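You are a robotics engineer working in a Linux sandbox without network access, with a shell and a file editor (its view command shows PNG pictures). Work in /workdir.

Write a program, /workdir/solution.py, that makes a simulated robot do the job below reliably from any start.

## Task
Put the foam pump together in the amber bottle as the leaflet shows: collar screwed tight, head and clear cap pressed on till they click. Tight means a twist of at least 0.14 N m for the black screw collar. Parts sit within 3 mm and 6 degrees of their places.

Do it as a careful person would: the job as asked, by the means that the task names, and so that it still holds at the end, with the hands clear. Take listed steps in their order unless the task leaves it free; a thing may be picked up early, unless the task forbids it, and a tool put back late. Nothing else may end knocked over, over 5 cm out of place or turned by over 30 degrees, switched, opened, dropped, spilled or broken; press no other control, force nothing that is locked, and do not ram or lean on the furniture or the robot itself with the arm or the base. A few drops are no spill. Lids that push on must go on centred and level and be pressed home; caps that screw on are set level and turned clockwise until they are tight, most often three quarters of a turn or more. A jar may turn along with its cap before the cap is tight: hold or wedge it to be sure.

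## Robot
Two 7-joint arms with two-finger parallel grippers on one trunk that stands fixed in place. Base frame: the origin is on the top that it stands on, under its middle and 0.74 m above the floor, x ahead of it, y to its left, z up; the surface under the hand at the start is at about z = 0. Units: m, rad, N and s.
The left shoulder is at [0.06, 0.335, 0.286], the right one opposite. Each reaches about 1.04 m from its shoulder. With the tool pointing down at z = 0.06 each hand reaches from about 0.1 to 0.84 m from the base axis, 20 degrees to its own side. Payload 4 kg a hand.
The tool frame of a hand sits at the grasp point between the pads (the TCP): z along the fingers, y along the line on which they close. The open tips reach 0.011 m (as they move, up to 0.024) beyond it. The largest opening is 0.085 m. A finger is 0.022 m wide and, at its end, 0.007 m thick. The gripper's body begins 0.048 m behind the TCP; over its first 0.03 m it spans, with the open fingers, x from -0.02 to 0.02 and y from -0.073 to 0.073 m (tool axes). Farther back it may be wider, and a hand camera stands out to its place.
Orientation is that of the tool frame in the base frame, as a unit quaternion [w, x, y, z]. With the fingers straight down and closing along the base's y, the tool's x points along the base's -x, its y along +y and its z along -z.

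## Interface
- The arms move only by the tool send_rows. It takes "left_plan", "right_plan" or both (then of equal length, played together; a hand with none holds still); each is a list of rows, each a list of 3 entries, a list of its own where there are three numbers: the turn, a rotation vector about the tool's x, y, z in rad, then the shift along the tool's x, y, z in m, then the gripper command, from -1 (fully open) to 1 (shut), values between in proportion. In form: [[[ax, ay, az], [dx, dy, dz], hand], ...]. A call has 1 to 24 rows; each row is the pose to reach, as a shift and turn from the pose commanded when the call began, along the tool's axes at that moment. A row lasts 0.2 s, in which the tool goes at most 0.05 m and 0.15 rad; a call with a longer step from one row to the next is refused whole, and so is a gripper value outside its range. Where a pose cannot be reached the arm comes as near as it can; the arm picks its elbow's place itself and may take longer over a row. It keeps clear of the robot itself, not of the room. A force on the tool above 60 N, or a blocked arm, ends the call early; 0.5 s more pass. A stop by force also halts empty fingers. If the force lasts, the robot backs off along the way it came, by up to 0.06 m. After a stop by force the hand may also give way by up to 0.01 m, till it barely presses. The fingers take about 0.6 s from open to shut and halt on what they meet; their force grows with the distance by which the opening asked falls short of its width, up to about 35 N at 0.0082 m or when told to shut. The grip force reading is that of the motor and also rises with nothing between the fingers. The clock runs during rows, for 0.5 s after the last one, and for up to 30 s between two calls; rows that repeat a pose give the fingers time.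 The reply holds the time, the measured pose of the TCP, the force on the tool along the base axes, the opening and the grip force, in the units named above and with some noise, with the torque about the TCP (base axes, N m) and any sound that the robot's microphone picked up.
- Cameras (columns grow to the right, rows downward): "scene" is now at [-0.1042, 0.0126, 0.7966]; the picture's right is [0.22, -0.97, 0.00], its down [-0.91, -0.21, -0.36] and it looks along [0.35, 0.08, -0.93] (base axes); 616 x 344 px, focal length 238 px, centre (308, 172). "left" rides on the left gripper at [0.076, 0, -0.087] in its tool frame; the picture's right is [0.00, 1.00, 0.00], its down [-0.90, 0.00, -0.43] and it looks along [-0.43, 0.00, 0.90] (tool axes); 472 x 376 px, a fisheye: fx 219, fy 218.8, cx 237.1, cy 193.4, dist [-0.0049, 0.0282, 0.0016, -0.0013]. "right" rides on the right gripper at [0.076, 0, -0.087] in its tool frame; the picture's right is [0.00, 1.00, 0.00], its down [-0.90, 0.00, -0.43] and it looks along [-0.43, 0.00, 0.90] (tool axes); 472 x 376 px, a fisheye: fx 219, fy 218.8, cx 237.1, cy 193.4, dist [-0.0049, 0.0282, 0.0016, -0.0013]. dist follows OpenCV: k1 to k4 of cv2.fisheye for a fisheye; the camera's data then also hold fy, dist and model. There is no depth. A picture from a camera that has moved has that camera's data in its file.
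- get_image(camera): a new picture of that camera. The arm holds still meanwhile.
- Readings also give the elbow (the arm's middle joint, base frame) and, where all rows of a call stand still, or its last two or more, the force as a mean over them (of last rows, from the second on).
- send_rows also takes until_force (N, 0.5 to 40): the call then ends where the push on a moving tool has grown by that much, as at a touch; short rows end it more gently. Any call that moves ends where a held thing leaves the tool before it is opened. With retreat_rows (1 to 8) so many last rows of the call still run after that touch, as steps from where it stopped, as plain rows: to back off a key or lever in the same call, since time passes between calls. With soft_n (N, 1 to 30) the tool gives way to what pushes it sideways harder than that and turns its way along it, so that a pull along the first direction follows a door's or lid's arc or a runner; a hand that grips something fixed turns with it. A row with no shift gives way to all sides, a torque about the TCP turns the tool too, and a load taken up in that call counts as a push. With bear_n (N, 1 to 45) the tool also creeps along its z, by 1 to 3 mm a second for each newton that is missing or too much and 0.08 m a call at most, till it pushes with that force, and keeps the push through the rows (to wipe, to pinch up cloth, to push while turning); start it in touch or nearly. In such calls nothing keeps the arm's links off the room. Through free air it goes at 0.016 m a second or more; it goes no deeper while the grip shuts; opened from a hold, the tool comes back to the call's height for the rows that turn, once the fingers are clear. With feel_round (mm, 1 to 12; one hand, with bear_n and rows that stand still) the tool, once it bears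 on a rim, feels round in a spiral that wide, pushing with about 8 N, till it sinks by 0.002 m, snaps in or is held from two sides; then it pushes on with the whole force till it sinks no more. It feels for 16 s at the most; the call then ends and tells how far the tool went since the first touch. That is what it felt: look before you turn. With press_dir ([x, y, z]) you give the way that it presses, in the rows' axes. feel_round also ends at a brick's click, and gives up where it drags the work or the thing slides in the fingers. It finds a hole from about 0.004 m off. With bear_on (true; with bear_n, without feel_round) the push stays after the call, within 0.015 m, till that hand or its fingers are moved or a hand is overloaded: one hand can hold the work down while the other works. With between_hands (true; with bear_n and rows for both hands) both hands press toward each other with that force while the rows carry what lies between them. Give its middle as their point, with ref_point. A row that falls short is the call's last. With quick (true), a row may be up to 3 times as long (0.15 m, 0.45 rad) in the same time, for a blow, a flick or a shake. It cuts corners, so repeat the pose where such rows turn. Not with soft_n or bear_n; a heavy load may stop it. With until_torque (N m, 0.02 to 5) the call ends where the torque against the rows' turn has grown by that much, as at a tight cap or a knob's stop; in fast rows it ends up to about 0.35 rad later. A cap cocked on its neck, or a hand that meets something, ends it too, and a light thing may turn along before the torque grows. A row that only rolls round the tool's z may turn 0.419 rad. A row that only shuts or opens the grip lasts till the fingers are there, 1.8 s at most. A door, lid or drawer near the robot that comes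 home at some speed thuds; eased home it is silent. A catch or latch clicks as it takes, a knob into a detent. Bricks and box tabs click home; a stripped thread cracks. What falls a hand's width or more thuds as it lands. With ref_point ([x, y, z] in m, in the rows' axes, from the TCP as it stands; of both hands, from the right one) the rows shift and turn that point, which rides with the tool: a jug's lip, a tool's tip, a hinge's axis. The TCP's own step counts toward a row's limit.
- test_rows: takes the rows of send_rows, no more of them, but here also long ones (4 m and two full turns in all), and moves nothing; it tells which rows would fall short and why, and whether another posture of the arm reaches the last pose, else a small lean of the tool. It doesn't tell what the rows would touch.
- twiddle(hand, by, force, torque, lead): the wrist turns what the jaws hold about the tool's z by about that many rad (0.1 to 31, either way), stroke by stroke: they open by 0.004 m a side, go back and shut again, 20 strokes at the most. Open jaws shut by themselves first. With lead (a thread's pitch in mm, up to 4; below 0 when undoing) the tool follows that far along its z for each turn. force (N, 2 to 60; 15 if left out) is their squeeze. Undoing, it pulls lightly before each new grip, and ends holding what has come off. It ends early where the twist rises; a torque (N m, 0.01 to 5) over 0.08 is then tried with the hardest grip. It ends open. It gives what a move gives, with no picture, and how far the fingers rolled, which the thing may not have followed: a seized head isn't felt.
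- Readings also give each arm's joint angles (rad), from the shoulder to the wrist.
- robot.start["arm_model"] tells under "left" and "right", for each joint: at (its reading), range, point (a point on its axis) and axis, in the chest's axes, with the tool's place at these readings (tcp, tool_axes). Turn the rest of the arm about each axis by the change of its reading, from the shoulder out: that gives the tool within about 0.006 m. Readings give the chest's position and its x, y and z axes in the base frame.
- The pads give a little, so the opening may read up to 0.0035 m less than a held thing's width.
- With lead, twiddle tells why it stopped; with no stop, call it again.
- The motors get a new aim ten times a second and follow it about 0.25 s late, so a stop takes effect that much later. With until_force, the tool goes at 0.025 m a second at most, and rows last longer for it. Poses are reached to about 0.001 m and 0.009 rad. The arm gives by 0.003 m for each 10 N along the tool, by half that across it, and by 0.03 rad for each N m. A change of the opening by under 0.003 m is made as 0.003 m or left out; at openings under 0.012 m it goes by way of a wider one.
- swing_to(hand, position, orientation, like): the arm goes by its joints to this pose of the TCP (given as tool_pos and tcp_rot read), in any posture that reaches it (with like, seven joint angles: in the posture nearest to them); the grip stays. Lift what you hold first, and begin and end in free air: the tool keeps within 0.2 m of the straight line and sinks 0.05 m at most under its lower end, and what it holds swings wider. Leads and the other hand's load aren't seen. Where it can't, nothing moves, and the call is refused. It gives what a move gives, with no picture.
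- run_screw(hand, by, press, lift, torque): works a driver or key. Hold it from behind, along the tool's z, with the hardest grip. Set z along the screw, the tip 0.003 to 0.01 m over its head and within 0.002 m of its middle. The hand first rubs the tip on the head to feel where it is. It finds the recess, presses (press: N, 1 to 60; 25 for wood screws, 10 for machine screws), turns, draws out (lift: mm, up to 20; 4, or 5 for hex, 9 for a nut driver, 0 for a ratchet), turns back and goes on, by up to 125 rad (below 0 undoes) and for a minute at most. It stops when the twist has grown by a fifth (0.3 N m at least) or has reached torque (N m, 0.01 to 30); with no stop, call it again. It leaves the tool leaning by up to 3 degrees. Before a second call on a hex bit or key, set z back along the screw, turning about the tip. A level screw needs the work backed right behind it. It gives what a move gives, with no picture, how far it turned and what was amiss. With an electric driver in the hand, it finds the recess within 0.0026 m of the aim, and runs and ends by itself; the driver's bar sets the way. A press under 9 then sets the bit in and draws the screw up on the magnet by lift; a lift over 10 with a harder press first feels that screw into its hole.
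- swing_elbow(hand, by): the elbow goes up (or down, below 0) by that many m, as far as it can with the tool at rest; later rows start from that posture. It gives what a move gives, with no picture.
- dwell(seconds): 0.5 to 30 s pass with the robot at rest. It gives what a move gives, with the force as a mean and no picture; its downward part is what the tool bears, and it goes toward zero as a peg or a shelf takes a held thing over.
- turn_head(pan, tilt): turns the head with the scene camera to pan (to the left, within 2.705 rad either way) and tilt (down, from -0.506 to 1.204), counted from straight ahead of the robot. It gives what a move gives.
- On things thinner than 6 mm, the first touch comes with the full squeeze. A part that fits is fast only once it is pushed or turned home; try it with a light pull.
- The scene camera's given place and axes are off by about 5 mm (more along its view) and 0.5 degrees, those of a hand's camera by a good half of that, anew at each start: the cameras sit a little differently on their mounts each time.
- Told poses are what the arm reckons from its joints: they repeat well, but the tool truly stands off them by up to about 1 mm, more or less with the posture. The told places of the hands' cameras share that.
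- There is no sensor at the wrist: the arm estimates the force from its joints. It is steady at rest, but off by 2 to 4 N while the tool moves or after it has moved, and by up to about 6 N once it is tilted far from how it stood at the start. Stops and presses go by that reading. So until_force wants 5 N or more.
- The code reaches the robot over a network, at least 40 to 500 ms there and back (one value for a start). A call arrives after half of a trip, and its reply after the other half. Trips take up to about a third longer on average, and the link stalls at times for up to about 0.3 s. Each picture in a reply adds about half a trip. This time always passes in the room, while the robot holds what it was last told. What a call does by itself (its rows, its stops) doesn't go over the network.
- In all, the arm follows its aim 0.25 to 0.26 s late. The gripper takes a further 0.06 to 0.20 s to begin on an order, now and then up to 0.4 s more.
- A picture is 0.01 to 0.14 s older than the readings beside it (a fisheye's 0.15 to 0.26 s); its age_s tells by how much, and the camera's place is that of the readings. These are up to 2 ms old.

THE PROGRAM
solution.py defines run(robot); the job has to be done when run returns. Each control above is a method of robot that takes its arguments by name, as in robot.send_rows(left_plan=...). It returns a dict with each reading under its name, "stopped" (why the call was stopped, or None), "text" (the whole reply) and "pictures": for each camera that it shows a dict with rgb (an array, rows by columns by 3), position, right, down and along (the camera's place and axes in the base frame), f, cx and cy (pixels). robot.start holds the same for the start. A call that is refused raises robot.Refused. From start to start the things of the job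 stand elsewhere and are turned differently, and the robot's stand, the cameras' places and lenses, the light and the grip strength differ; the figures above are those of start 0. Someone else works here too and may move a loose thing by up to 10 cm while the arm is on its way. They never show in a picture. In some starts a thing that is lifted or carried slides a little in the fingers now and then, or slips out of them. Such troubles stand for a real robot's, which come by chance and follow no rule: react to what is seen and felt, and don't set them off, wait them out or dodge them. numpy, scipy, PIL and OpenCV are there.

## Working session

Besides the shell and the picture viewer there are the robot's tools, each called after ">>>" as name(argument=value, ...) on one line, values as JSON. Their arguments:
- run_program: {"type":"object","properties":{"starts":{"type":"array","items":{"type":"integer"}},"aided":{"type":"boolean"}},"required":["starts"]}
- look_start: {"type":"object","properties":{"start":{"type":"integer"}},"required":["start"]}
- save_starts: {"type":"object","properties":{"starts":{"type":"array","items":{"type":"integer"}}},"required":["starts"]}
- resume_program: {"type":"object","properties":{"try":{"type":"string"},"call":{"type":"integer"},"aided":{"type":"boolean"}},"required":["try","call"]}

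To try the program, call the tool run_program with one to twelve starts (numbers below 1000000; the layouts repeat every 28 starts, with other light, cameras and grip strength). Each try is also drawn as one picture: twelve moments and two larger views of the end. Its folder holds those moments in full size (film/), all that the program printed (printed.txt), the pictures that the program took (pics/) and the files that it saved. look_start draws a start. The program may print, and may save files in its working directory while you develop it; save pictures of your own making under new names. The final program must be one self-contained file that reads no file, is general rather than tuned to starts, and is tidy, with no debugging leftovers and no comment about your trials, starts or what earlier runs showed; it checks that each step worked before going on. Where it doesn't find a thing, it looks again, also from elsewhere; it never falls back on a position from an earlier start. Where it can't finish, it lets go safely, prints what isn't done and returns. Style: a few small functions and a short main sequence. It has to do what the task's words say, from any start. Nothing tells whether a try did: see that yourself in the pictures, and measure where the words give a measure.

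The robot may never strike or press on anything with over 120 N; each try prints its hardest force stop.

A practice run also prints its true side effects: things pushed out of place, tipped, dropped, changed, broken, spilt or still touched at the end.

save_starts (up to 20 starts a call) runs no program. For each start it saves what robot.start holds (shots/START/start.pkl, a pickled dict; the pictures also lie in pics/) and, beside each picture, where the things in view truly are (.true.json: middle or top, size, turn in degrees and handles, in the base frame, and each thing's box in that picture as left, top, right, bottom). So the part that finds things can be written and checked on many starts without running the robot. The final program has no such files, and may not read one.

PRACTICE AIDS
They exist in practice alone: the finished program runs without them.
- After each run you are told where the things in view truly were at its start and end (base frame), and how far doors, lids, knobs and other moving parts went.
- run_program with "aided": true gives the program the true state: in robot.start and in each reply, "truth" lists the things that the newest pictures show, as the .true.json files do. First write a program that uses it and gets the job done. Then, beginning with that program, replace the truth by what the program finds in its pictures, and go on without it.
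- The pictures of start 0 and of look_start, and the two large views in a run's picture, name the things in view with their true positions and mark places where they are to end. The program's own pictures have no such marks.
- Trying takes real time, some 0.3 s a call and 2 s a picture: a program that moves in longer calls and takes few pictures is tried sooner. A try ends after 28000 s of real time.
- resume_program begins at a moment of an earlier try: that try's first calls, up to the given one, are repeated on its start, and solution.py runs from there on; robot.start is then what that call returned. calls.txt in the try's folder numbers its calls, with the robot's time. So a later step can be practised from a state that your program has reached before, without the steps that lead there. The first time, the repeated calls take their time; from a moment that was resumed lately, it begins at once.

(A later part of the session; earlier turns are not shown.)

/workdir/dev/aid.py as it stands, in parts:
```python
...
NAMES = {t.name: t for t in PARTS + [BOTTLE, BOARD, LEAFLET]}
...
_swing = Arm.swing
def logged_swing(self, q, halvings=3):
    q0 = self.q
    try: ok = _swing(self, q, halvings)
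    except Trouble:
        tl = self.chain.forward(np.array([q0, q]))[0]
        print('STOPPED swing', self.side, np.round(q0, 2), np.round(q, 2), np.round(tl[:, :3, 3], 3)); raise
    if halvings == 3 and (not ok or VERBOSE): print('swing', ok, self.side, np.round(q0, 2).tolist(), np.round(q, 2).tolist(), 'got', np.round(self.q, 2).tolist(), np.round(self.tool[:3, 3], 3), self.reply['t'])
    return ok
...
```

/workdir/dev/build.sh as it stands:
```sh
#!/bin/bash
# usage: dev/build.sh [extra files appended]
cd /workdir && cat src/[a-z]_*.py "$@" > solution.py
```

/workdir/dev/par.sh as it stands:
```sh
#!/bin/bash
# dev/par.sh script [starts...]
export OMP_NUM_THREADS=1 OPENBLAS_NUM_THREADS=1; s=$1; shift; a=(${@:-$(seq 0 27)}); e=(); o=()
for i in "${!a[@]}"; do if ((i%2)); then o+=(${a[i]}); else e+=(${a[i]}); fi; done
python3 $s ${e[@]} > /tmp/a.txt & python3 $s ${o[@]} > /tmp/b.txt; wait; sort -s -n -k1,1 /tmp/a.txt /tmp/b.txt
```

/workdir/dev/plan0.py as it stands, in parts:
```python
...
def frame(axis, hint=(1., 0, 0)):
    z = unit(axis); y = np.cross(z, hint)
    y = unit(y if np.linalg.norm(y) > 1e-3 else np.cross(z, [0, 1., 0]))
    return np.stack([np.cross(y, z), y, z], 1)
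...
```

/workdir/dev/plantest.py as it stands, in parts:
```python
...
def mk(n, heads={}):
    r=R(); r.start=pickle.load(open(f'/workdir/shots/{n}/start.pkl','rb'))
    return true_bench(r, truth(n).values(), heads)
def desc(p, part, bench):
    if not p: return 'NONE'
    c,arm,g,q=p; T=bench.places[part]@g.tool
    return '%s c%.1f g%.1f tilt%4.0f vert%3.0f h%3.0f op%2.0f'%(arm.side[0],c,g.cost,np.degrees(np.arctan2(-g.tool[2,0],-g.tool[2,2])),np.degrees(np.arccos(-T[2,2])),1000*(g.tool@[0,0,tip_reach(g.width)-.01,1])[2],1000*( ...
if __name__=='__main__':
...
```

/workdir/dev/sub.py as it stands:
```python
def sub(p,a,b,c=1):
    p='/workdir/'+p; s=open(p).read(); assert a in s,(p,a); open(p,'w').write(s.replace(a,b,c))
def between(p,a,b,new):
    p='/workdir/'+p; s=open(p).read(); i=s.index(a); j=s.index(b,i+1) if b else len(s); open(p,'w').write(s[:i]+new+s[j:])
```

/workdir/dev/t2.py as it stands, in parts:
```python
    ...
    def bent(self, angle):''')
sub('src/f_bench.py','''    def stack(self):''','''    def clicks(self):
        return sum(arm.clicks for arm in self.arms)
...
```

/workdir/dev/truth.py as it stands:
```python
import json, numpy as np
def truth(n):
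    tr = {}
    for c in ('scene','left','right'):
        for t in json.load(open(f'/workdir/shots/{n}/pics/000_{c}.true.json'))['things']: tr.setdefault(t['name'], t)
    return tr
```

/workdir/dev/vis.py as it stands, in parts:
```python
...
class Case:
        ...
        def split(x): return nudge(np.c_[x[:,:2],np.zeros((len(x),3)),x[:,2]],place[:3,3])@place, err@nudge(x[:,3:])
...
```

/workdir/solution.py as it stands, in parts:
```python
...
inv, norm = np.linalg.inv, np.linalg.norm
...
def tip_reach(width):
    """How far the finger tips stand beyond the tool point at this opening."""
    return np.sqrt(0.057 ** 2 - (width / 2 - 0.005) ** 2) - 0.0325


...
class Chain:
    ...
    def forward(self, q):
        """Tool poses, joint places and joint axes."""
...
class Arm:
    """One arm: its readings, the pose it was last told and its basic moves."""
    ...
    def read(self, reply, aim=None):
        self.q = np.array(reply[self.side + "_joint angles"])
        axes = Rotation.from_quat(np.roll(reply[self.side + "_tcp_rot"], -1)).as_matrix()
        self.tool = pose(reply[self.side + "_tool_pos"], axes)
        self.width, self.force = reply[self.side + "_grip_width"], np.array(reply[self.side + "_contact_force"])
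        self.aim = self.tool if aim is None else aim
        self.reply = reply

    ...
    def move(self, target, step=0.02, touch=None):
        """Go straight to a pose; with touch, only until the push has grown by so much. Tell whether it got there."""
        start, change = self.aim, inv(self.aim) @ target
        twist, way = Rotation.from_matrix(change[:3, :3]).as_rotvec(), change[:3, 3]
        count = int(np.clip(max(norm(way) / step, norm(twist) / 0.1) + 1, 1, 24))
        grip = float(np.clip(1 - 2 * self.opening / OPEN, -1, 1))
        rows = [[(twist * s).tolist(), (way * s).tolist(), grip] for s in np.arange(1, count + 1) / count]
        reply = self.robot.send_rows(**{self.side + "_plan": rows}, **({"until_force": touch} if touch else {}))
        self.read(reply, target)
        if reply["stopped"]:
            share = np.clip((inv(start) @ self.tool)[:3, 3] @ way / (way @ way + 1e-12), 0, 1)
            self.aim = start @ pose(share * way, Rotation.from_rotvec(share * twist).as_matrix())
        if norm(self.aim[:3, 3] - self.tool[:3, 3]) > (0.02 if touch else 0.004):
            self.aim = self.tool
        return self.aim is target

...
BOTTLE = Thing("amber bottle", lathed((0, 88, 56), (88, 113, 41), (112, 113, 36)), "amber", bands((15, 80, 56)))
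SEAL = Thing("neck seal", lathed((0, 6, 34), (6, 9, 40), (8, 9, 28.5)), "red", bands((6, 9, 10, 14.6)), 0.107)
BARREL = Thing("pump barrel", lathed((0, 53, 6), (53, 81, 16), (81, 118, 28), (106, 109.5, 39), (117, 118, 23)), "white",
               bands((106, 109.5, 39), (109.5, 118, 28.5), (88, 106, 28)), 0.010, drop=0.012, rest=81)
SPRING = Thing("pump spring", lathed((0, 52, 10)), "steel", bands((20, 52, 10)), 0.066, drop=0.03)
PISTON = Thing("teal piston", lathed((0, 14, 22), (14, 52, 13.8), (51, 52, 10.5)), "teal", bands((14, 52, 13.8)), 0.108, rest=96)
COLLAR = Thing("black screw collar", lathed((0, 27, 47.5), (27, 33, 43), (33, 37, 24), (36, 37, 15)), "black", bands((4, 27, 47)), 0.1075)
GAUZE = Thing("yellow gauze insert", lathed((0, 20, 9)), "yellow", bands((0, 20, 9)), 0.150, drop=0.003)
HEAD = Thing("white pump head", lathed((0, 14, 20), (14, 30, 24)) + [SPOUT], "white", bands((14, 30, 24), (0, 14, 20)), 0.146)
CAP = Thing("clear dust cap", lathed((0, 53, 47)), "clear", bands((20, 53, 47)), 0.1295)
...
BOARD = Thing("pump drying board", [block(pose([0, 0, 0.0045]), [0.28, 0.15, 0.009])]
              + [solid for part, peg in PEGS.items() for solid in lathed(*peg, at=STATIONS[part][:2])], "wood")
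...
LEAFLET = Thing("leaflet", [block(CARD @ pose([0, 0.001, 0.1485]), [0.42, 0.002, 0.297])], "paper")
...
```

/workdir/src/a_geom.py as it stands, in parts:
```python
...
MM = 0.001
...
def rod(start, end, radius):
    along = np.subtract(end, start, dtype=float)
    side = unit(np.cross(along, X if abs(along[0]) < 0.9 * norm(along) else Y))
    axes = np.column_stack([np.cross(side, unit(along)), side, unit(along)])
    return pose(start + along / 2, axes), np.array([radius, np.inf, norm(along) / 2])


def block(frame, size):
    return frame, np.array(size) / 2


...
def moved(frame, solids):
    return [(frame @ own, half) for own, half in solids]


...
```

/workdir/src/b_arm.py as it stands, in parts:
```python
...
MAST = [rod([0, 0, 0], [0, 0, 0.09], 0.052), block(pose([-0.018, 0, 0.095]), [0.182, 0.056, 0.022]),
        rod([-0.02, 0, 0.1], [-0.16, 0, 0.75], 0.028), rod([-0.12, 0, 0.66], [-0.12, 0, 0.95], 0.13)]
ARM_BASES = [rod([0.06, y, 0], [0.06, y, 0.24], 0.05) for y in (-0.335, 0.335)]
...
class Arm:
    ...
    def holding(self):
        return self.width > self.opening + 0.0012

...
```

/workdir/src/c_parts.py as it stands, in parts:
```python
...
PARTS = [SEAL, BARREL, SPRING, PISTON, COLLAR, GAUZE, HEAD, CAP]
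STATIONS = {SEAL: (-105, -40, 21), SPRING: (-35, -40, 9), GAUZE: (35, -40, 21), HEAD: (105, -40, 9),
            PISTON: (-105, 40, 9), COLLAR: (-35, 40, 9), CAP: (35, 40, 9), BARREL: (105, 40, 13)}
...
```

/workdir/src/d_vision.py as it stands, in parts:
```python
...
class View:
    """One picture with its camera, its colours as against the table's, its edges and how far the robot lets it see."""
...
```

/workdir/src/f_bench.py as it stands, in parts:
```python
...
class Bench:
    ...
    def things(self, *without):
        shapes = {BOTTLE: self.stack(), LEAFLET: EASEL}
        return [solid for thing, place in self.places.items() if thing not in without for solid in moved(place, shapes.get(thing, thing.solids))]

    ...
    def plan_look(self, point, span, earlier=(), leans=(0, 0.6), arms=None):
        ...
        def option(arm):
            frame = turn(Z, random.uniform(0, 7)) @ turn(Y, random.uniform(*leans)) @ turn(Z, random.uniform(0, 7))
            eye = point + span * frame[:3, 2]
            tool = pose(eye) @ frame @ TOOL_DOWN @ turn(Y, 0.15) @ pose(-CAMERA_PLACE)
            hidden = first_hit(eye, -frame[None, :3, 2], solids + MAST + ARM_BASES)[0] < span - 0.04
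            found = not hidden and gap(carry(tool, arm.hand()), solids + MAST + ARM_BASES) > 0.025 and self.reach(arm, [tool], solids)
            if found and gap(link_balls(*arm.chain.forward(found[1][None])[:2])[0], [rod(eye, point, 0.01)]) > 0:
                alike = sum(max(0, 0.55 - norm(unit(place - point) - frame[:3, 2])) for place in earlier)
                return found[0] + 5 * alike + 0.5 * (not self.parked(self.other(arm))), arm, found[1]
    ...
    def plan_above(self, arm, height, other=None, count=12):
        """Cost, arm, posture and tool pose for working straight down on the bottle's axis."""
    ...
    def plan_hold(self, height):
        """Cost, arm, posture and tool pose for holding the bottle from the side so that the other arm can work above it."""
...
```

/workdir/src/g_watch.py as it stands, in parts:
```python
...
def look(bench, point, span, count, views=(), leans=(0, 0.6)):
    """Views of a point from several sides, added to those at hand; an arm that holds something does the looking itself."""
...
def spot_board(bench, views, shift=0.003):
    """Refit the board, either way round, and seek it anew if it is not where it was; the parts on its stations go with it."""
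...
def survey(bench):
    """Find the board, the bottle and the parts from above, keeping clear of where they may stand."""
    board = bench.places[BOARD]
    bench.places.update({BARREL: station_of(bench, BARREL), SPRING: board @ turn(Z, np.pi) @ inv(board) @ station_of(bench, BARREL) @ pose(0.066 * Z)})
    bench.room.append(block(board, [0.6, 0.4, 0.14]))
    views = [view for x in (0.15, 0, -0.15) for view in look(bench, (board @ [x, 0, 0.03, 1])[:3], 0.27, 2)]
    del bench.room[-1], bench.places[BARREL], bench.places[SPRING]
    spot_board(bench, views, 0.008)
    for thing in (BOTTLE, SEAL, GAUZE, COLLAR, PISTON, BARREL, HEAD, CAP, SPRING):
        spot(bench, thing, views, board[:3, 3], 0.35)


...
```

```bash
cd /workdir; grep -n -i "twiddle" -A6 runs/039_start24/printed.txt | head -40; grep -rn "fingers rolled" runs/*/printed.txt | cut -c1-400 | head
```

```text
runs/018_start24/printed.txt:58:   TEXT: t: 151.8 | fingers rolled: 7.994 | strokes: 3 {'stopped': None, 't': 151.8, 'fingers rolled': 7.994, 'strokes': 3}
```

```bash
cd /workdir && sed -n 50,75p runs/018_start24/printed.txt | cut -c1-300; grep -n "twiddle" runs/*/calls.txt | head; tail -30 runs/039_start24/printed.txt | cut -c1-250; cat dev/exp12.py
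```

```text
right move [ 0.192  -0.055   0.0372] -> [ 0.1919 -0.0544  0.037 ] F [ 0.4 -1.9  5. ] T [0.21 0.11 0.09] w 0.0644 q [ 0.4    0.876 -1.082  2.286  1.22   0.81   2.264] t 111.5 None []
right move [ 0.192  -0.055   0.0372] -> [ 0.1919 -0.0544  0.037 ] F [ 0.4 -1.9  5.1] T [0.21 0.1  0.08] w 0.0472 q [ 0.398  0.876 -1.082  2.286  1.22   0.81   2.264] t 113.3 None []
right move [0.1983 0.1659 0.205 ] -> [0.1994 0.1662 0.2048] F [-0.3  0.9  2.2] T [-0.14  0.03  0.03] w 0.0472 q [ 0.716  0.894 -1.227  1.384  0.836  1.431  2.704] t 120.0 None []
collar [('amber bottle', [0.199, 0.166, 0.057], -102.0, 0), ('neck seal', [0.199, 0.166, 0.112], -88.0, 0), ('pump barrel', [0.198, 0.166, 0.069], -90.0, 0), ('teal piston', [0.199, 0.167, 0.134], -25.0, 0), ('black screw collar', [0.199, 0.165, 0.195], -90.0, 0)]
left move [0.199 0.166 0.065] -> [0.199  0.1662 0.0651] F [-1.4 -0.8  2.4] T [ 0.41  0.   -0.09] w 0.0852 q [-1.227  1.688 -0.586  2.255 -0.12   0.698  2.649] t 121.1 None []
right move [0.199 0.166 0.1  ] -> [0.1988 0.1661 0.1352] F [ 2.2 -1.3  4.7] T [0.12 0.33 0.19] w 0.0472 q [ 0.724  0.97  -1.161  1.487  0.909  1.29   2.642] t 125.6 stopped in row 20 (right hand): the force on the tool changed by as much as was asked; the commanded pose now lies on the row's line, a
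collar down [('amber bottle', [0.199, 0.165, 0.057], -102.0, 0), ('neck seal', [0.199, 0.166, 0.112], -88.0, 0), ('pump barrel', [0.198, 0.166, 0.069], -90.0, 0), ('teal piston', [0.198, 0.166, 0.134], -25.0, 0), ('black screw collar', [0.199, 0.165, 0.126], -90.0, 0)]
right move [0.1988 0.1661 0.1352] -> [0.1987 0.1662 0.1352] F [ 2.1 -1.4  4.5] T [0.11 0.33 0.2 ] w 0.0472 q [ 0.724  0.97  -1.161  1.485  0.909  1.29   2.642] t 126.7 None []
   TEXT: t: 151.8 | fingers rolled: 7.994 | strokes: 3 {'stopped': None, 't': 151.8, 'fingers rolled': 7.994, 'strokes': 3}
twiddled [('amber bottle', [0.202, 0.164, 0.057], 34.0, 0), ('neck seal', [0.202, 0.164, 0.112], 48.0, 0), ('pump barrel', [0.202, 0.164, 0.069], 47.0, 0), ('teal piston', [0.202, 0.164, 0.134], 112.0, 0), ('black screw collar', [0.202, 0.164, 0.124], 171.0, 0)]
[0.201  0.1649 0.1336] [ 1.33   0.651  0.061  1.518 -0.044  0.974 -1.496] 0.0704
runs/018_start24/calls.txt:121:121 151.8 s twiddle
grip [ 0.1919 -0.1248  0.0428] 0.0429 [ 0.8 -2.2  2. ] 0.046 
10.9
grip [('cap', [0.193, -0.125, 0.036], -90.0, 0)]
lift [ 0.1922 -0.1249  0.0933] 0.0929 [ 1.4 -1.1  0.9] 0.046 
lift [('cap', [0.193, -0.125, 0.086], -90.0, 0)]
over [('head', [0.196, 0.17, 0.161], -134.0, 2), ('cap', [0.199, 0.167, 0.222], -90.0, 0)]
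0.1304 [ 0.5 -1.8  1.9]
down [('head', [0.196, 0.17, 0.161], -134.0, 2), ('cap', [0.199, 0.167, 0.157], -90.0, 0)]
released [('head', [0.196, 0.17, 0.161], -134.0, 2), ('cap', [0.199, 0.167, 0.157], -90.0, 0)]
0 [0.1991 0.1679 0.2082] 0.2082 [ 0.2 -0.2  0.8] 0.0 
    [('head', [0.196, 0.17, 0.161], -134.0, 2), ('cap', [0.199, 0.167, 0.157], -90.0, 0)]
1 [0.1993 0.1677 0.2074] 0.2067 [ 0.2 -0.6  2.4] 0.0 
2 [0.1995 0.1675 0.2072] 0.2052 [ 0.2 -0.7  5.2] 0.0 
3 [0.1998 0.1674 0.2071] 0.2037 [-0.1 -1.   7.5] 0.0 
4 [0.1994 0.1672 0.2062] 0.2062 [ 1.3  0.5 11.5] 0.0 
   TEXT: heard: snap {'heard': 'snap'}
    [('head', [0.197, 0.169, 0.161], -134.0, 1), ('cap', [0.199, 0.167, 0.156], -90.0, 0)]
5 [0.1998 0.1671 0.2062] 0.2047 [ 0.5  0.6 13.5] 0.0 
6 [0.1997 0.167  0.2061] 0.2032 [ 0.7  1.6 18.6] 0.0 
7 [0.1998 0.1669 0.2061] 0.2061 [ 0.6  1.9 21.3] 0.0 
8 [0.2001 0.1665 0.206 ] 0.2046 [-0.1  2.5 26.7] 0.0 
    [('head', [0.197, 0.168, 0.161], -134.0, 1), ('cap', [0.2, 0.166, 0.156], -90.0, 1)]
9 [0.2004 0.1669 0.206 ] 0.2031 [-1.3  2.5 29.8] 0.0 
10 [0.2006 0.1668 0.2059] 0.2059 [-1.5  3.5 35. ] 0.0 
11 [0.2002 0.1663 0.2059] 0.2044 [-1.2  4.9 37.7] 0.0 
12 [0.2001 0.1665 0.2059] 0.2029 [-2.3  5.2 42.8] 0.0 
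    [('head', [0.197, 0.168, 0.161], -134.0, 1), ('cap', [0.2, 0.166, 0.156], -90.0, 1)]
13 [0.2012 0.1662 0.2059] 0.2059 [-3.4  4.8 45.9] 0.0 
up [0.1966 0.1689 0.23  ] 0.23 [ 0.6 -1.5 -0.4] 0.0 
end [('head', [0.196, 0.169, 0.161], -133.0, 1), ('cap', [0.199, 0.167, 0.156], -90.0, 0)]

import pickle
def run(robot):
    truth = {t['name']: t for t in robot.start['truth'] if t['centre'][2] < 0.5}; log = []
    def shot(cam, tag):
        r = robot.get_image(camera=cam)
        for t in r['truth']:
            if t['centre'][2] < 0.5: truth[t['name']] = t
        log.append(dict(tag=tag, cam=cam, pic={k: v for k, v in r['pictures'][cam].items()}, truth=r['truth'], q=[a.q for a in arms], tool=[a.tool for a in arms], width=[a.width for a in arms]))
        return np.array(r['pictures'][cam]['position'])
    arms = [Arm(robot, 'left'), Arm(robot, 'right')]
    for pan in (-0.9, 0.9, 0): robot.turn_head(pan=pan, tilt=1.2); shot('scene', 'room')
    b = true_bench(robot, list(truth.values())); arms = b.arms
    keep = {t: b.places[t] for t in b.places}
    for p in PARTS: b.places.pop(p, None)
    mid = (keep[BOARD] @ [-0.07, 0, 0, 1])
    b.room = b.room + [block(pose(mid[:3], keep[BOARD][:3, :3]), [0.6, 0.3, 0.12])]
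    real = b.solids
    def look(point, span, earlier, tag):
        slab = b.room[-1]; b.room[-1] = slab
        plan = b.plan_look(point, span, earlier)
        if not plan: print('no view', tag); return
        try: b.send(plan[1], plan[2])
        except Trouble as e: print(tag, e); return
        earlier.append(shot(plan[1].side, tag))
    for x in (0.14, 0.0, -0.17):
        e = []
        for k in range(2): look((keep[BOARD] @ [x, 0, 0.03, 1])[:3], 0.27, e, 'survey')
    for t in [BOTTLE, BARREL, PISTON, COLLAR, HEAD, CAP, SPRING]:
        if t.name not in truth and t not in keep: continue
        c = np.array(truth[t.name]['centre']) if t.name in truth else keep[t][:3, 3]
        e = []
        for k in range(2): look(np.r_[c[:2], 0.1 if t is BOTTLE else 0.03], 0.2, e, t.name)
    for a in arms:
        try: b.park(a)
        except Trouble as e: print(e)
    shot('scene', 'parked')
    pickle.dump(dict(log=log, start={k: v for k, v in robot.start.items() if k != 'pictures'}, pics=robot.start['pictures']), open('log.pkl', 'wb'))
```

```bash
cd /workdir && cat > dev/hook.py <<'EOF'

# ---- dev hook: logs beliefs against the truth and keeps replayable records
import pickle, time, traceback, os, zlib
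np.set_printoptions(precision=3, suppress=True, linewidth=200)
LOG, RECORDS, TRUTH, STATE = [], [], {}, dict(call=0, t=0., depth=0, bench=None)
SHORT = {t.name: k for k, t in dict(seal=SEAL, barrel=BARREL, spring=SPRING, piston=PISTON, collar=COLLAR, gauze=GAUZE, head=HEAD, cap=CAP, bottle=BOTTLE, board=BOARD, leaflet=LEAFLET).items()}
def log(*a):
    LOG.append('%4d %5.0f ' % (STATE['call'], STATE['t']) + ' ' * STATE['depth'] + ' '.join(map(str, a)))
    with open('log.txt', 'a') as f: f.write(LOG[-1] + '\n')
def mm(v): return '[' + ' '.join('%.1f' % (1000 * x) for x in np.ravel(v)) + ']'
class Spy:
    def __init__(s, robot): s.r, s.start, s.Refused = robot, robot.start, robot.Refused; s.note(robot.start)
    def note(s, rep):
        STATE['t'] = rep.get('t', STATE['t'])
        for t in rep.get('truth') or []:
            if t['name'] in NAMES and t['centre'][2] < 0.9:
                old = TRUTH.get(t['name']); TRUTH[t['name']] = t
                b = STATE['bench']; held = b and any(a.part is NAMES[t['name']] or norm(a.tool[:3, 3] - t['centre']) < .08 and a.holding() for a in b.arms)
                if old and not held and norm(np.subtract(old['centre'], t['centre'])) > 0.0025: log('  TRUTH moved', SHORT[t['name']], old['centre'], '->', t['centre'], 'tilt', t['tilt'])
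    def __getattr__(s, name):
        def call(**k):
            try: rep = getattr(s.r, name)(**k)
            except s.r.Refused as e: STATE['call'] += 1; log('  refused', name, str(e)[:100]); raise
            STATE['call'] += 1; s.note(rep)
            if rep.get('stopped') and 'until_force' not in k or rep.get('stopped') and 'changed by' not in rep['stopped']: log('  STOP', name, rep['stopped'][:200])
            if rep.get('heard'): log('  heard', rep['heard'])
            if name == 'twiddle': log('  twiddle', {a: b for a, b in rep.items() if not a.startswith(('left', 'right', 'chest', 'head', 'text', 'pictures', 'truth'))}, rep[k['hand'] + '_tool_pos'], '|', [l for l in rep['text'].split('\n') if not l.startswith(('left', 'right', 'chest', 'head', 't:'))])
            return rep
        return call
def off(thing, place):
    t = TRUTH.get(thing.name)
    if not t or place is None: return '?'
    if thing is BOARD: return mm((place[:3, 3] - t['centre'])[:2])
    mid = (place @ [0.0035 * (thing is HEAD), 0, thing.height / 2, 1])[:3]
    return mm(mid - t['centre']) + ' tilt %.0f/%d' % (np.degrees(np.arccos(np.clip(place[2, 2], -1, 1))), t['tilt'])
_view_init = View.__init__
def view_init(s, picture, balls, error=np.eye(4)): _view_init(s, picture, balls, error); s.raw = (picture, balls, error)
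View.__init__ = view_init
PICS = {}
def packed(a):
    if isinstance(a, View): return ('view', packed(a.raw[0]), *a.raw[1:])
    if isinstance(a, dict) and 'rgb' in a:
        PICS.setdefault(id(a), (a, len(PICS))); return ('pic', PICS[id(a)][1])
    if isinstance(a, Thing): return ('thing', a.name)
    if isinstance(a, Arm): return ('arm', a.side)
    if isinstance(a, Bench): return ('bench', snapshot(a))
    if isinstance(a, Grasp): return ('grasp', dict(vars(a)))
    if isinstance(a, list): return ('list', [packed(x) for x in a])
    return ('raw', a)
def snapshot(b):
    out = {k: v for k, v in vars(b).items() if k not in ('robot', 'arms', 'places', 'built', 'parking')}
    out.update(room=list(b.room), places={k.name: v for k, v in b.places.items()}, built=[k.name for k in b.built], parking={a.side: q for a, q in b.parking.items()},
        arms=[dict({k: v for k, v in vars(a).items() if k not in ('robot', 'chain', 'reply')}, part=a.part and a.part.name, grasp=a.grasp and dict(vars(a.grasp)), low=a.chain.low.copy(), high=a.chain.high.copy()) for a in b.arms])
    return out
FINDS = []
_convincing = convincing
def convincing(thing, find):
    if not FINDS or FINDS[-1] is not find: FINDS.append(find)
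    return _convincing(thing, find)
def traced(name, after=None, keep=False, before=None):
    fn = globals()[name]
    def wrapper(*a, **k):
        if isinstance(a[0], Bench): STATE['bench'] = a[0]
        names = ' '.join(SHORT[x.name] if isinstance(x, Thing) else x.side if isinstance(x, Arm) else '' for x in a).strip()
        if keep: RECORDS.append(dict(fn=name, call=STATE['call'], args=[packed(x) for x in a], kw=k, truth=dict(TRUTH)))
        if not after: log(name, names, before(*a) if before else '')
        STATE['depth'] += 1; t0 = time.process_time(); n = len(FINDS); res = 'RAISED'
        try: res = fn(*a, **k); return res
        except Trouble as e:
            if not getattr(e, 'logged', 0): log('TROUBLE', e); e.logged = 1
            raise
        finally:
            STATE['depth'] -= 1
            if after: log(name, names, '->', res if not isinstance(res, (np.ndarray, Find)) else '', ' '.join('q%.2f/%d' % (f.quality, f.length) for f in FINDS[n:]), after(*a), 'cpu %.1f' % (time.process_time() - t0))
    globals()[name] = wrapper
def grasp_text(b, part, arm, g, q):
    T = b.places[part] @ g.tool
    return 'g%.1f tilt%4.0f vert%3.0f h%3.0f op%2.0f' % (g.cost, np.degrees(np.arctan2(-g.tool[2, 0], -g.tool[2, 2])), np.degrees(np.arccos(-T[2, 2])), 1000 * (g.tool @ [0, 0, tip_reach(g.width) - .01, 1])[2], 1000 * (g.opening - g.width) / 2)
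exec(open('/workdir/dev/traces.py').read())
_move = Arm.move
def move(s, target, step=0.02, touch=None, **k):
    ok = _move(s, target, step, touch, **k)
    if touch or not ok: log('  move', s.side, 'touch', touch, ok, 'at', mm(s.tool[:3, 3]), 'short', mm(s.tool[:3, 3] - target[:3, 3]), 'F', s.force, 'w', mm(s.width))
    return ok
Arm.move = move
_grip = Arm.grip
def grip(s, opening): _grip(s, opening); log('  grip', s.side, mm(opening), '->', mm(s.width), 'F', s.force)
Arm.grip = grip
def logged_swing(self, q, halvings=3):
    q0 = self.q
    try: ok = _swing(self, q, halvings)
    except Trouble:
        log('STOPPED swing', self.side, q0, q, self.chain.forward(np.array([q0, q]))[0][:, :3, 3]); raise
    if halvings == 3 and not ok: log('  swing astray', self.side, q0, q, 'got', self.q)
    return ok
Arm.swing = logged_swing
_run = run
def run(robot):
    try: _run(Spy(robot))
    except Exception: log(traceback.format_exc()); print(traceback.format_exc()[-700:])
    log('END cpu %.0f' % time.process_time())
    print('calls', STATE['call'], 't', STATE['t'], 'cpu %.0f' % time.process_time())
    pics = [dict(p, rgb=cv2.imencode('.png', np.asarray(p['rgb']))[1]) for p, _ in PICS.values()]
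    pickle.dump(dict(records=RECORDS, pics=pics, start={k: v for k, v in robot.start.items() if k != 'pictures'}), open('records.pkl', 'wb'))
EOF
cat > dev/traces.py <<'EOF'
for _n in ('survey', 'locate', 'let_go', 'set_down', 'put', 'inspect', 'screw_tight', 'twist_collar', 'press_home', 'recover', 'withdraw'): traced(_n)
traced('add', keep=True)
traced('pick', before=grasp_text)
traced('scan_room', lambda b: ' '.join(off(t, b.places.get(t)) for t in (BOTTLE, BOARD)))
traced('spot_board', lambda b, *a: off(BOARD, b.places[BOARD]) + ' yaw %.1f' % np.degrees(np.arctan2(*b.places[BOARD][1::-1, 0])), True)
traced('spot', lambda b, t, *a: off(t, b.places.get(t)), True)
traced('confirm', lambda b, t, *a: off(t, b.places.get(t)), True)
traced('check_hold', lambda b, arm, *a: off(arm.part, arm.tool @ inv(arm.grasp.tool)), True)
traced('seated', lambda b, t, *a: off(t, b.places.get(t)) + ' true z %s' % (TRUTH.get(t.name) or {}).get('centre'), True)
EOF
dev/build.sh dev/aid.py dev/hook.py && python3 -c "exec(open('solution.py').read())" && echo ok
```

```text
ok
```

```bash
cd /workdir && python3 - <<'EOF'
s=open('dev/hook.py').read().replace("exec(open('/workdir/dev/traces.py').read())\n",open('dev/traces.py').read()); open('dev/hook.py','w').write(s)
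EOF
rm dev/traces.py; dev/build.sh dev/aid.py dev/hook.py
cat > dev/holdtest.py <<'EOF'
from plantest import *
np.set_printoptions(precision=3,suppress=True)
for n in map(int,sys.argv[1:]):
    b=mk(n)
    for a in b.arms: a.q=b.parking[a]; a.tool=a.chain.forward(a.q[None])[0][0]
    for p in PARTS[:4]: b.places.pop(p,None); b.built.append(p)
    b.places.pop(COLLAR,None)
    t0=time.time(); h=COLLAR.seat + COLLAR.proud + 0.009 + tip_reach(0.047)
    p=b.plan_hold(h)
    s='NONE' if not p else '%s c%.1f dir %s'%(p[1].side,p[0],p[3][:3,2])
    ab=[b.plan_above(a,0.2) for a in b.arms]
    print(n,b.places[BOTTLE][:2,3],s,[x and round(x[0],1) for x in ab],round(time.time()-t0,1))
EOF
cd dev && ./par.sh holdtest.py
```

```text
0 [0.168 0.183] left c1.8 dir [-0.489 -0.813 -0.315] [np.float64(0.6), np.float64(0.3)] 0.7
1 [0.172 0.168] left c1.9 dir [-0.635 -0.705 -0.315] [np.float64(0.6), np.float64(0.2)] 0.8
2 [0.141 0.162] left c2.0 dir [ 0.932  0.181 -0.315] [np.float64(0.7), np.float64(0.3)] 1.3
3 [0.179 0.137] left c1.9 dir [ 0.944  0.099 -0.315] [np.float64(0.4), np.float64(0.2)] 0.7
4 [ 0.176 -0.236] right c2.8 dir [ 0.846 -0.431 -0.315] [np.float64(0.7), np.float64(1.5)] 0.6
5 [ 0.166 -0.217] right c2.1 dir [-0.932  0.181 -0.315] [np.float64(0.5), np.float64(1.3)] 0.6
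6 [0.179 0.177] left c1.8 dir [ 0.912  0.262 -0.315] [np.float64(0.6), np.float64(0.3)] 1.4
7 [0.193 0.109] left c2.0 dir [-0.416 -0.853 -0.315] [np.float64(0.3), np.float64(0.3)] 0.6
8 [0.158 0.183] left c1.7 dir [-0.544 -0.777 -0.315] [np.float64(0.7), np.float64(0.3)] 0.9
9 [ 0.159 -0.229] right c2.7 dir [ 0.892 -0.325 -0.315] [np.float64(0.8), np.float64(1.7)] 0.5
10 [ 0.121 -0.206] right c2.7 dir [ 0.886 -0.34  -0.315] [np.float64(1.0), np.float64(1.8)] 0.6
11 [ 0.162 -0.202] right c2.3 dir [ 0.912 -0.262 -0.315] [np.float64(0.5), np.float64(1.0)] 0.7
12 [ 0.166 -0.204] right c2.3 dir [ 0.908 -0.277 -0.315] [np.float64(0.4), np.float64(1.0)] 0.8
13 [0.185 0.135] right c2.4 dir [-0.623  0.716 -0.315] [np.float64(0.4), np.float64(0.3)] 0.7
14 [0.152 0.178] left c1.8 dir [-0.635 -0.705 -0.315] [np.float64(0.8), np.float64(0.2)] 1.0
15 [ 0.163 -0.221] right c2.4 dir [ 0.88  -0.355 -0.315] [np.float64(0.6), np.float64(1.4)] 0.5
16 [0.154 0.119] left c2.2 dir [-0.796  0.517 -0.315] [np.float64(0.4), np.float64(0.3)] 0.8
17 [0.156 0.174] left c1.8 dir [-0.571 -0.758 -0.315] [np.float64(0.6), np.float64(0.3)] 0.9
18 [0.195 0.173] left c1.9 dir [-0.401 -0.86  -0.315] [np.float64(0.6), np.float64(0.3)] 0.7
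19 [0.197 0.152] left c2.0 dir [-0.371 -0.874 -0.315] [np.float64(0.5), np.float64(0.3)] 0.8
20 [0.185 0.177] left c2.0 dir [-0.474 -0.822 -0.315] [np.float64(0.6), np.float64(0.3)] 0.7
21 [0.193 0.108] left c2.0 dir [-0.853  0.416 -0.315] [np.float64(0.2), np.float64(0.2)] 0.7
22 [0.148 0.12 ] left c2.0 dir [-0.623 -0.716 -0.315] [np.float64(0.5), np.float64(0.3)] 0.7
23 [0.204 0.173] left c1.9 dir [-0.46  -0.83  -0.315] [np.float64(0.5), np.float64(0.3)] 0.8
24 [0.199 0.166] left c1.9 dir [-0.355 -0.88  -0.315] [np.float64(0.5), np.float64(0.3)] 0.8
25 [0.159 0.174] left c1.9 dir [-0.503 -0.805 -0.315] [np.float64(0.7), np.float64(0.3)] 1.1
26 [0.186 0.135] left c1.9 dir [-0.503 -0.805 -0.315] [np.float64(0.3), np.float64(0.3)] 0.7
27 [0.165 0.143] left c1.8 dir [ 0.942  0.116 -0.315] [np.float64(0.4), np.float64(0.3)] 0.7
```

>>> run_program(starts=[24,19], aided=true)

```text
start 24: the program ran to its end; ended at 6 s after 6 calls; force stops 0; side effects: none; picture: runs/044_start24/film.png
truly, at the start (base frame, m): amber bottle middle [0.199, 0.166, 0.057], turned -102.0 degrees; neck seal middle [0.112, 0.015, 0.026], turned -90.0 degrees; pump barrel middle [0.192, -0.195, 0.072], turned -90.0 degrees; pump spring middle [0.112, -0.055, 0.035], turned -90.0 degrees; teal piston middle [0.172, 0.005, 0.035], turned -25.0 degrees; yellow gauze insert middle [0.112, -0.125, 0.031], turned -90.0 degrees; black screw collar middle [0.192, -0.055, 0.028], turned -90.0 degrees; white pump head middle [0.032, -0.241, 0.011], turned -141.0 degrees; clear dust cap middle [0.192, -0.125, 0.036], turned -90.0 degrees; leaflet middle [0.414, 0.129, 0.133], turned -81.0 degrees; pump drying board middle [0.152, -0.09, 0.047], turned -90.0 degrees
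truly, at the end (base frame, m): amber bottle middle [0.199, 0.166, 0.057], turned -102.0 degrees; neck seal middle [0.112, 0.015, 0.026], turned -90.0 degrees; pump barrel middle [0.192, -0.195, 0.072], turned -90.0 degrees; pump spring middle [0.112, -0.055, 0.035], turned -90.0 degrees; teal piston middle [0.172, 0.005, 0.035], turned -25.0 degrees; yellow gauze insert middle [0.112, -0.125, 0.031], turned -90.0 degrees; black screw collar middle [0.192, -0.055, 0.028], turned -90.0 degrees; white pump head middle [0.032, -0.241, 0.011], turned -141.0 degrees; clear dust cap middle [0.192, -0.125, 0.036], turned -90.0 degrees; leaflet middle [0.414, 0.129, 0.133], turned -81.0 degrees; pump drying board middle [0.152, -0.09, 0.047], turned -90.0 degrees
        ~~~~^^^^^^^^^^^^
  File "solution.py", line 1424, in run
    survey(bench)
    ~~~~~~^^^^^^^
  File "solution.py", line 1542, in wrapper
    try: res = fn(*a, **k); return res
               ~~^^^^^^^^^
  File "solution.py", line 1135, in survey
    spot_board(bench, views, 0.008)
    ~~~~~~~~~~^^^^^^^^^^^^^^^^^^^^^
  File "solution.py", line 1542, in wrapper
    try: res = fn(*a, **k); return res
               ~~^^^^^^^^^
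  File "solution.py", line 1106, in spot_board
    find = fit(matches, last, freedom(BOARD, shift, 3 * shift), blurs=(BLURS[0], *BLURS))
  File "solution.py", line 631, in fit
    thing = matches[0].thing
            ~~~~~~~^^^
IndexError: list index out of range

calls 6 t 6.0 cpu 16

start 19: the program ran to its end; ended at 7 s after 6 calls; force stops 0; side effects: none; picture: runs/044_start19/film.png
truly, at the start (base frame, m): amber bottle middle [0.197, 0.152, 0.057], turned -123.0 degrees; neck seal middle [0.112, 0.015, 0.026], turned -90.0 degrees; pump barrel middle [0.192, -0.195, 0.072], turned -90.0 degrees; pump spring middle [0.112, -0.055, 0.035], turned -90.0 degrees; teal piston middle [0.22, 0.098, 0.009], turned -4.0 degrees; yellow gauze insert middle [0.112, -0.125, 0.031], turned -90.0 degrees; black screw collar middle [0.192, -0.055, 0.028], turned -90.0 degrees; white pump head middle [0.057, -0.156, 0.011], turned -177.0 degrees; clear dust cap middle [0.192, -0.125, 0.036], turned -90.0 degrees; leaflet middle [0.435, 0.272, 0.133], turned -89.0 degrees
truly, at the end (base frame, m): amber bottle middle [0.197, 0.152, 0.057], turned -123.0 degrees; neck seal middle [0.112, 0.015, 0.026], turned -90.0 degrees; pump barrel middle [0.192, -0.195, 0.072], turned -90.0 degrees; pump spring middle [0.112, -0.055, 0.035], turned -90.0 degrees; teal piston middle [0.22, 0.098, 0.009], turned -4.0 degrees; yellow gauze insert middle [0.112, -0.125, 0.031], turned -90.0 degrees; black screw collar middle [0.192, -0.055, 0.028], turned -90.0 degrees; white pump head middle [0.057, -0.156, 0.011], turned -177.0 degrees; clear dust cap middle [0.192, -0.125, 0.036], turned -90.0 degrees; leaflet middle [0.435, 0.272, 0.133], turned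 -89.0 degrees
        ~~~~^^^^^^^^^^^^
  File "solution.py", line 1424, in run
    survey(bench)
    ~~~~~~^^^^^^^
  File "solution.py", line 1542, in wrapper
    try: res = fn(*a, **k); return res
               ~~^^^^^^^^^
  File "solution.py", line 1135, in survey
    spot_board(bench, views, 0.008)
    ~~~~~~~~~~^^^^^^^^^^^^^^^^^^^^^
  File "solution.py", line 1542, in wrapper
    try: res = fn(*a, **k); return res
               ~~^^^^^^^^^
  File "solution.py", line 1106, in spot_board
    find = fit(matches, last, freedom(BOARD, shift, 3 * shift), blurs=(BLURS[0], *BLURS))
  File "solution.py", line 631, in fit
    thing = matches[0].thing
            ~~~~~~~^^^
IndexError: list index out of range

calls 6 t 6.5 cpu 16
```

```bash
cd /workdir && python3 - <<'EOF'
import sys; sys.path.insert(0,'dev')
from sub import *
between('src/g_watch.py',"    board = bench.places[BOARD]\n    bench.places.update({BARREL","    spot_board(bench, views, 0.008)",'''    board, known, tube = bench.places[BOARD], bench.room, MM * np.r_[STATIONS[BARREL][:2], 0]
    bench.room = known + [block(board, [0.6, 0.4, 0.14])] + moved(board, [rod(side * tube, side * tube + 0.135 * Z, 0.022) for side in (1, -1)])
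    views = [view for x in (0.15, 0, -0.15) for view in look(bench, (board @ [x, 0, 0.03, 1])[:3], 0.27, 2)]
    bench.room = known
''')
sub('src/f_bench.py',"-frame[None, :3, 2], solids + MAST + ARM_BASES)","-frame[None, :3, 2], self.things() + MAST + ARM_BASES)")
EOF
dev/build.sh dev/aid.py dev/hook.py
```

```text
(no output)
```

>>> run_program(starts=[24,19], aided=true)

```text
start 24: the program ran to its end; ended at 335 s after 123 calls; force stops 0; side effects: none; picture: runs/045_start24/film.png
truly, at the start (base frame, m): amber bottle middle [0.199, 0.166, 0.057], turned -102.0 degrees; neck seal middle [0.112, 0.015, 0.026], turned -90.0 degrees; pump barrel middle [0.192, -0.195, 0.072], turned -90.0 degrees; pump spring middle [0.112, -0.055, 0.035], turned -90.0 degrees; teal piston middle [0.172, 0.005, 0.035], turned -25.0 degrees; yellow gauze insert middle [0.112, -0.125, 0.031], turned -90.0 degrees; black screw collar middle [0.192, -0.055, 0.028], turned -90.0 degrees; white pump head middle [0.032, -0.241, 0.011], turned -141.0 degrees; clear dust cap middle [0.192, -0.125, 0.036], turned -90.0 degrees; leaflet middle [0.414, 0.129, 0.133], turned -81.0 degrees; pump drying board middle [0.152, -0.09, 0.047], turned -90.0 degrees
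truly, at the end (base frame, m): amber bottle middle [0.199, 0.166, 0.057], turned -102.0 degrees; neck seal middle [0.113, 0.015, 0.026], turned -88.0 degrees; pump barrel middle [0.192, -0.195, 0.072], turned -90.0 degrees; pump spring middle [0.112, -0.055, 0.035], turned -90.0 degrees; teal piston middle [0.172, 0.005, 0.035], turned -25.0 degrees; yellow gauze insert middle [0.112, -0.125, 0.031], turned -90.0 degrees; black screw collar middle [0.192, -0.055, 0.028], turned -90.0 degrees; white pump head middle [0.032, -0.241, 0.011], turned -141.0 degrees; clear dust cap middle [0.192, -0.125, 0.036], turned -90.0 degrees
neck seal: neither hand can get at it
neck seal: the fingers did not get hold of it
neck seal: neither hand can get at it
neck seal: the fingers did not get hold of it
neck seal: the fingers did not get hold of it
neck seal: the fingers did not get hold of it
neck seal: neither hand can get at it
neck seal: neither hand can get at it
gave up on the neck seal
Not done: neck seal, pump barrel, pump spring, teal piston, black screw collar, yellow gauze insert, white pump head, clear dust cap
calls 123 t 334.9 cpu 84

start 19: the program ran to its end; ended at 310 s after 97 calls; force stops 0; side effects: none; picture: runs/045_start19/film.png
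truly, at the start (base frame, m): amber bottle middle [0.197, 0.152, 0.057], turned -123.0 degrees; neck seal middle [0.112, 0.015, 0.026], turned -90.0 degrees; pump barrel middle [0.192, -0.195, 0.072], turned -90.0 degrees; pump spring middle [0.112, -0.055, 0.035], turned -90.0 degrees; teal piston middle [0.22, 0.098, 0.009], turned -4.0 degrees; yellow gauze insert middle [0.112, -0.125, 0.031], turned -90.0 degrees; black screw collar middle [0.192, -0.055, 0.028], turned -90.0 degrees; white pump head middle [0.057, -0.156, 0.011], turned -177.0 degrees; clear dust cap middle [0.192, -0.125, 0.036], turned -90.0 degrees; leaflet middle [0.435, 0.272, 0.133], turned -89.0 degrees
truly, at the end (base frame, m): amber bottle middle [0.197, 0.152, 0.057], turned -123.0 degrees; neck seal middle [0.112, 0.015, 0.026], turned -88.0 degrees; pump barrel middle [0.192, -0.195, 0.072], turned -90.0 degrees; pump spring middle [0.112, -0.055, 0.035], turned -90.0 degrees; teal piston middle [0.22, 0.098, 0.009], turned -4.0 degrees; yellow gauze insert middle [0.112, -0.125, 0.031], turned -90.0 degrees; black screw collar middle [0.192, -0.055, 0.028], turned -90.0 degrees; white pump head middle [0.057, -0.156, 0.011], turned -177.0 degrees; clear dust cap middle [0.192, -0.125, 0.036], turned -90.0 degrees
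neck seal: neither hand can get at it
neck seal: neither hand can get at it
neck seal: neither hand can get at it
neck seal: neither hand can get at it
neck seal: neither hand can get at it
neck seal: the fingers did not get hold of it
neck seal: neither hand can get at it
neck seal: neither hand can get at it
gave up on the neck seal
Not done: neck seal, pump barrel, pump spring, teal piston, black screw collar, yellow gauze insert, white pump head, clear dust cap
calls 97 t 310.0 cpu 80
```

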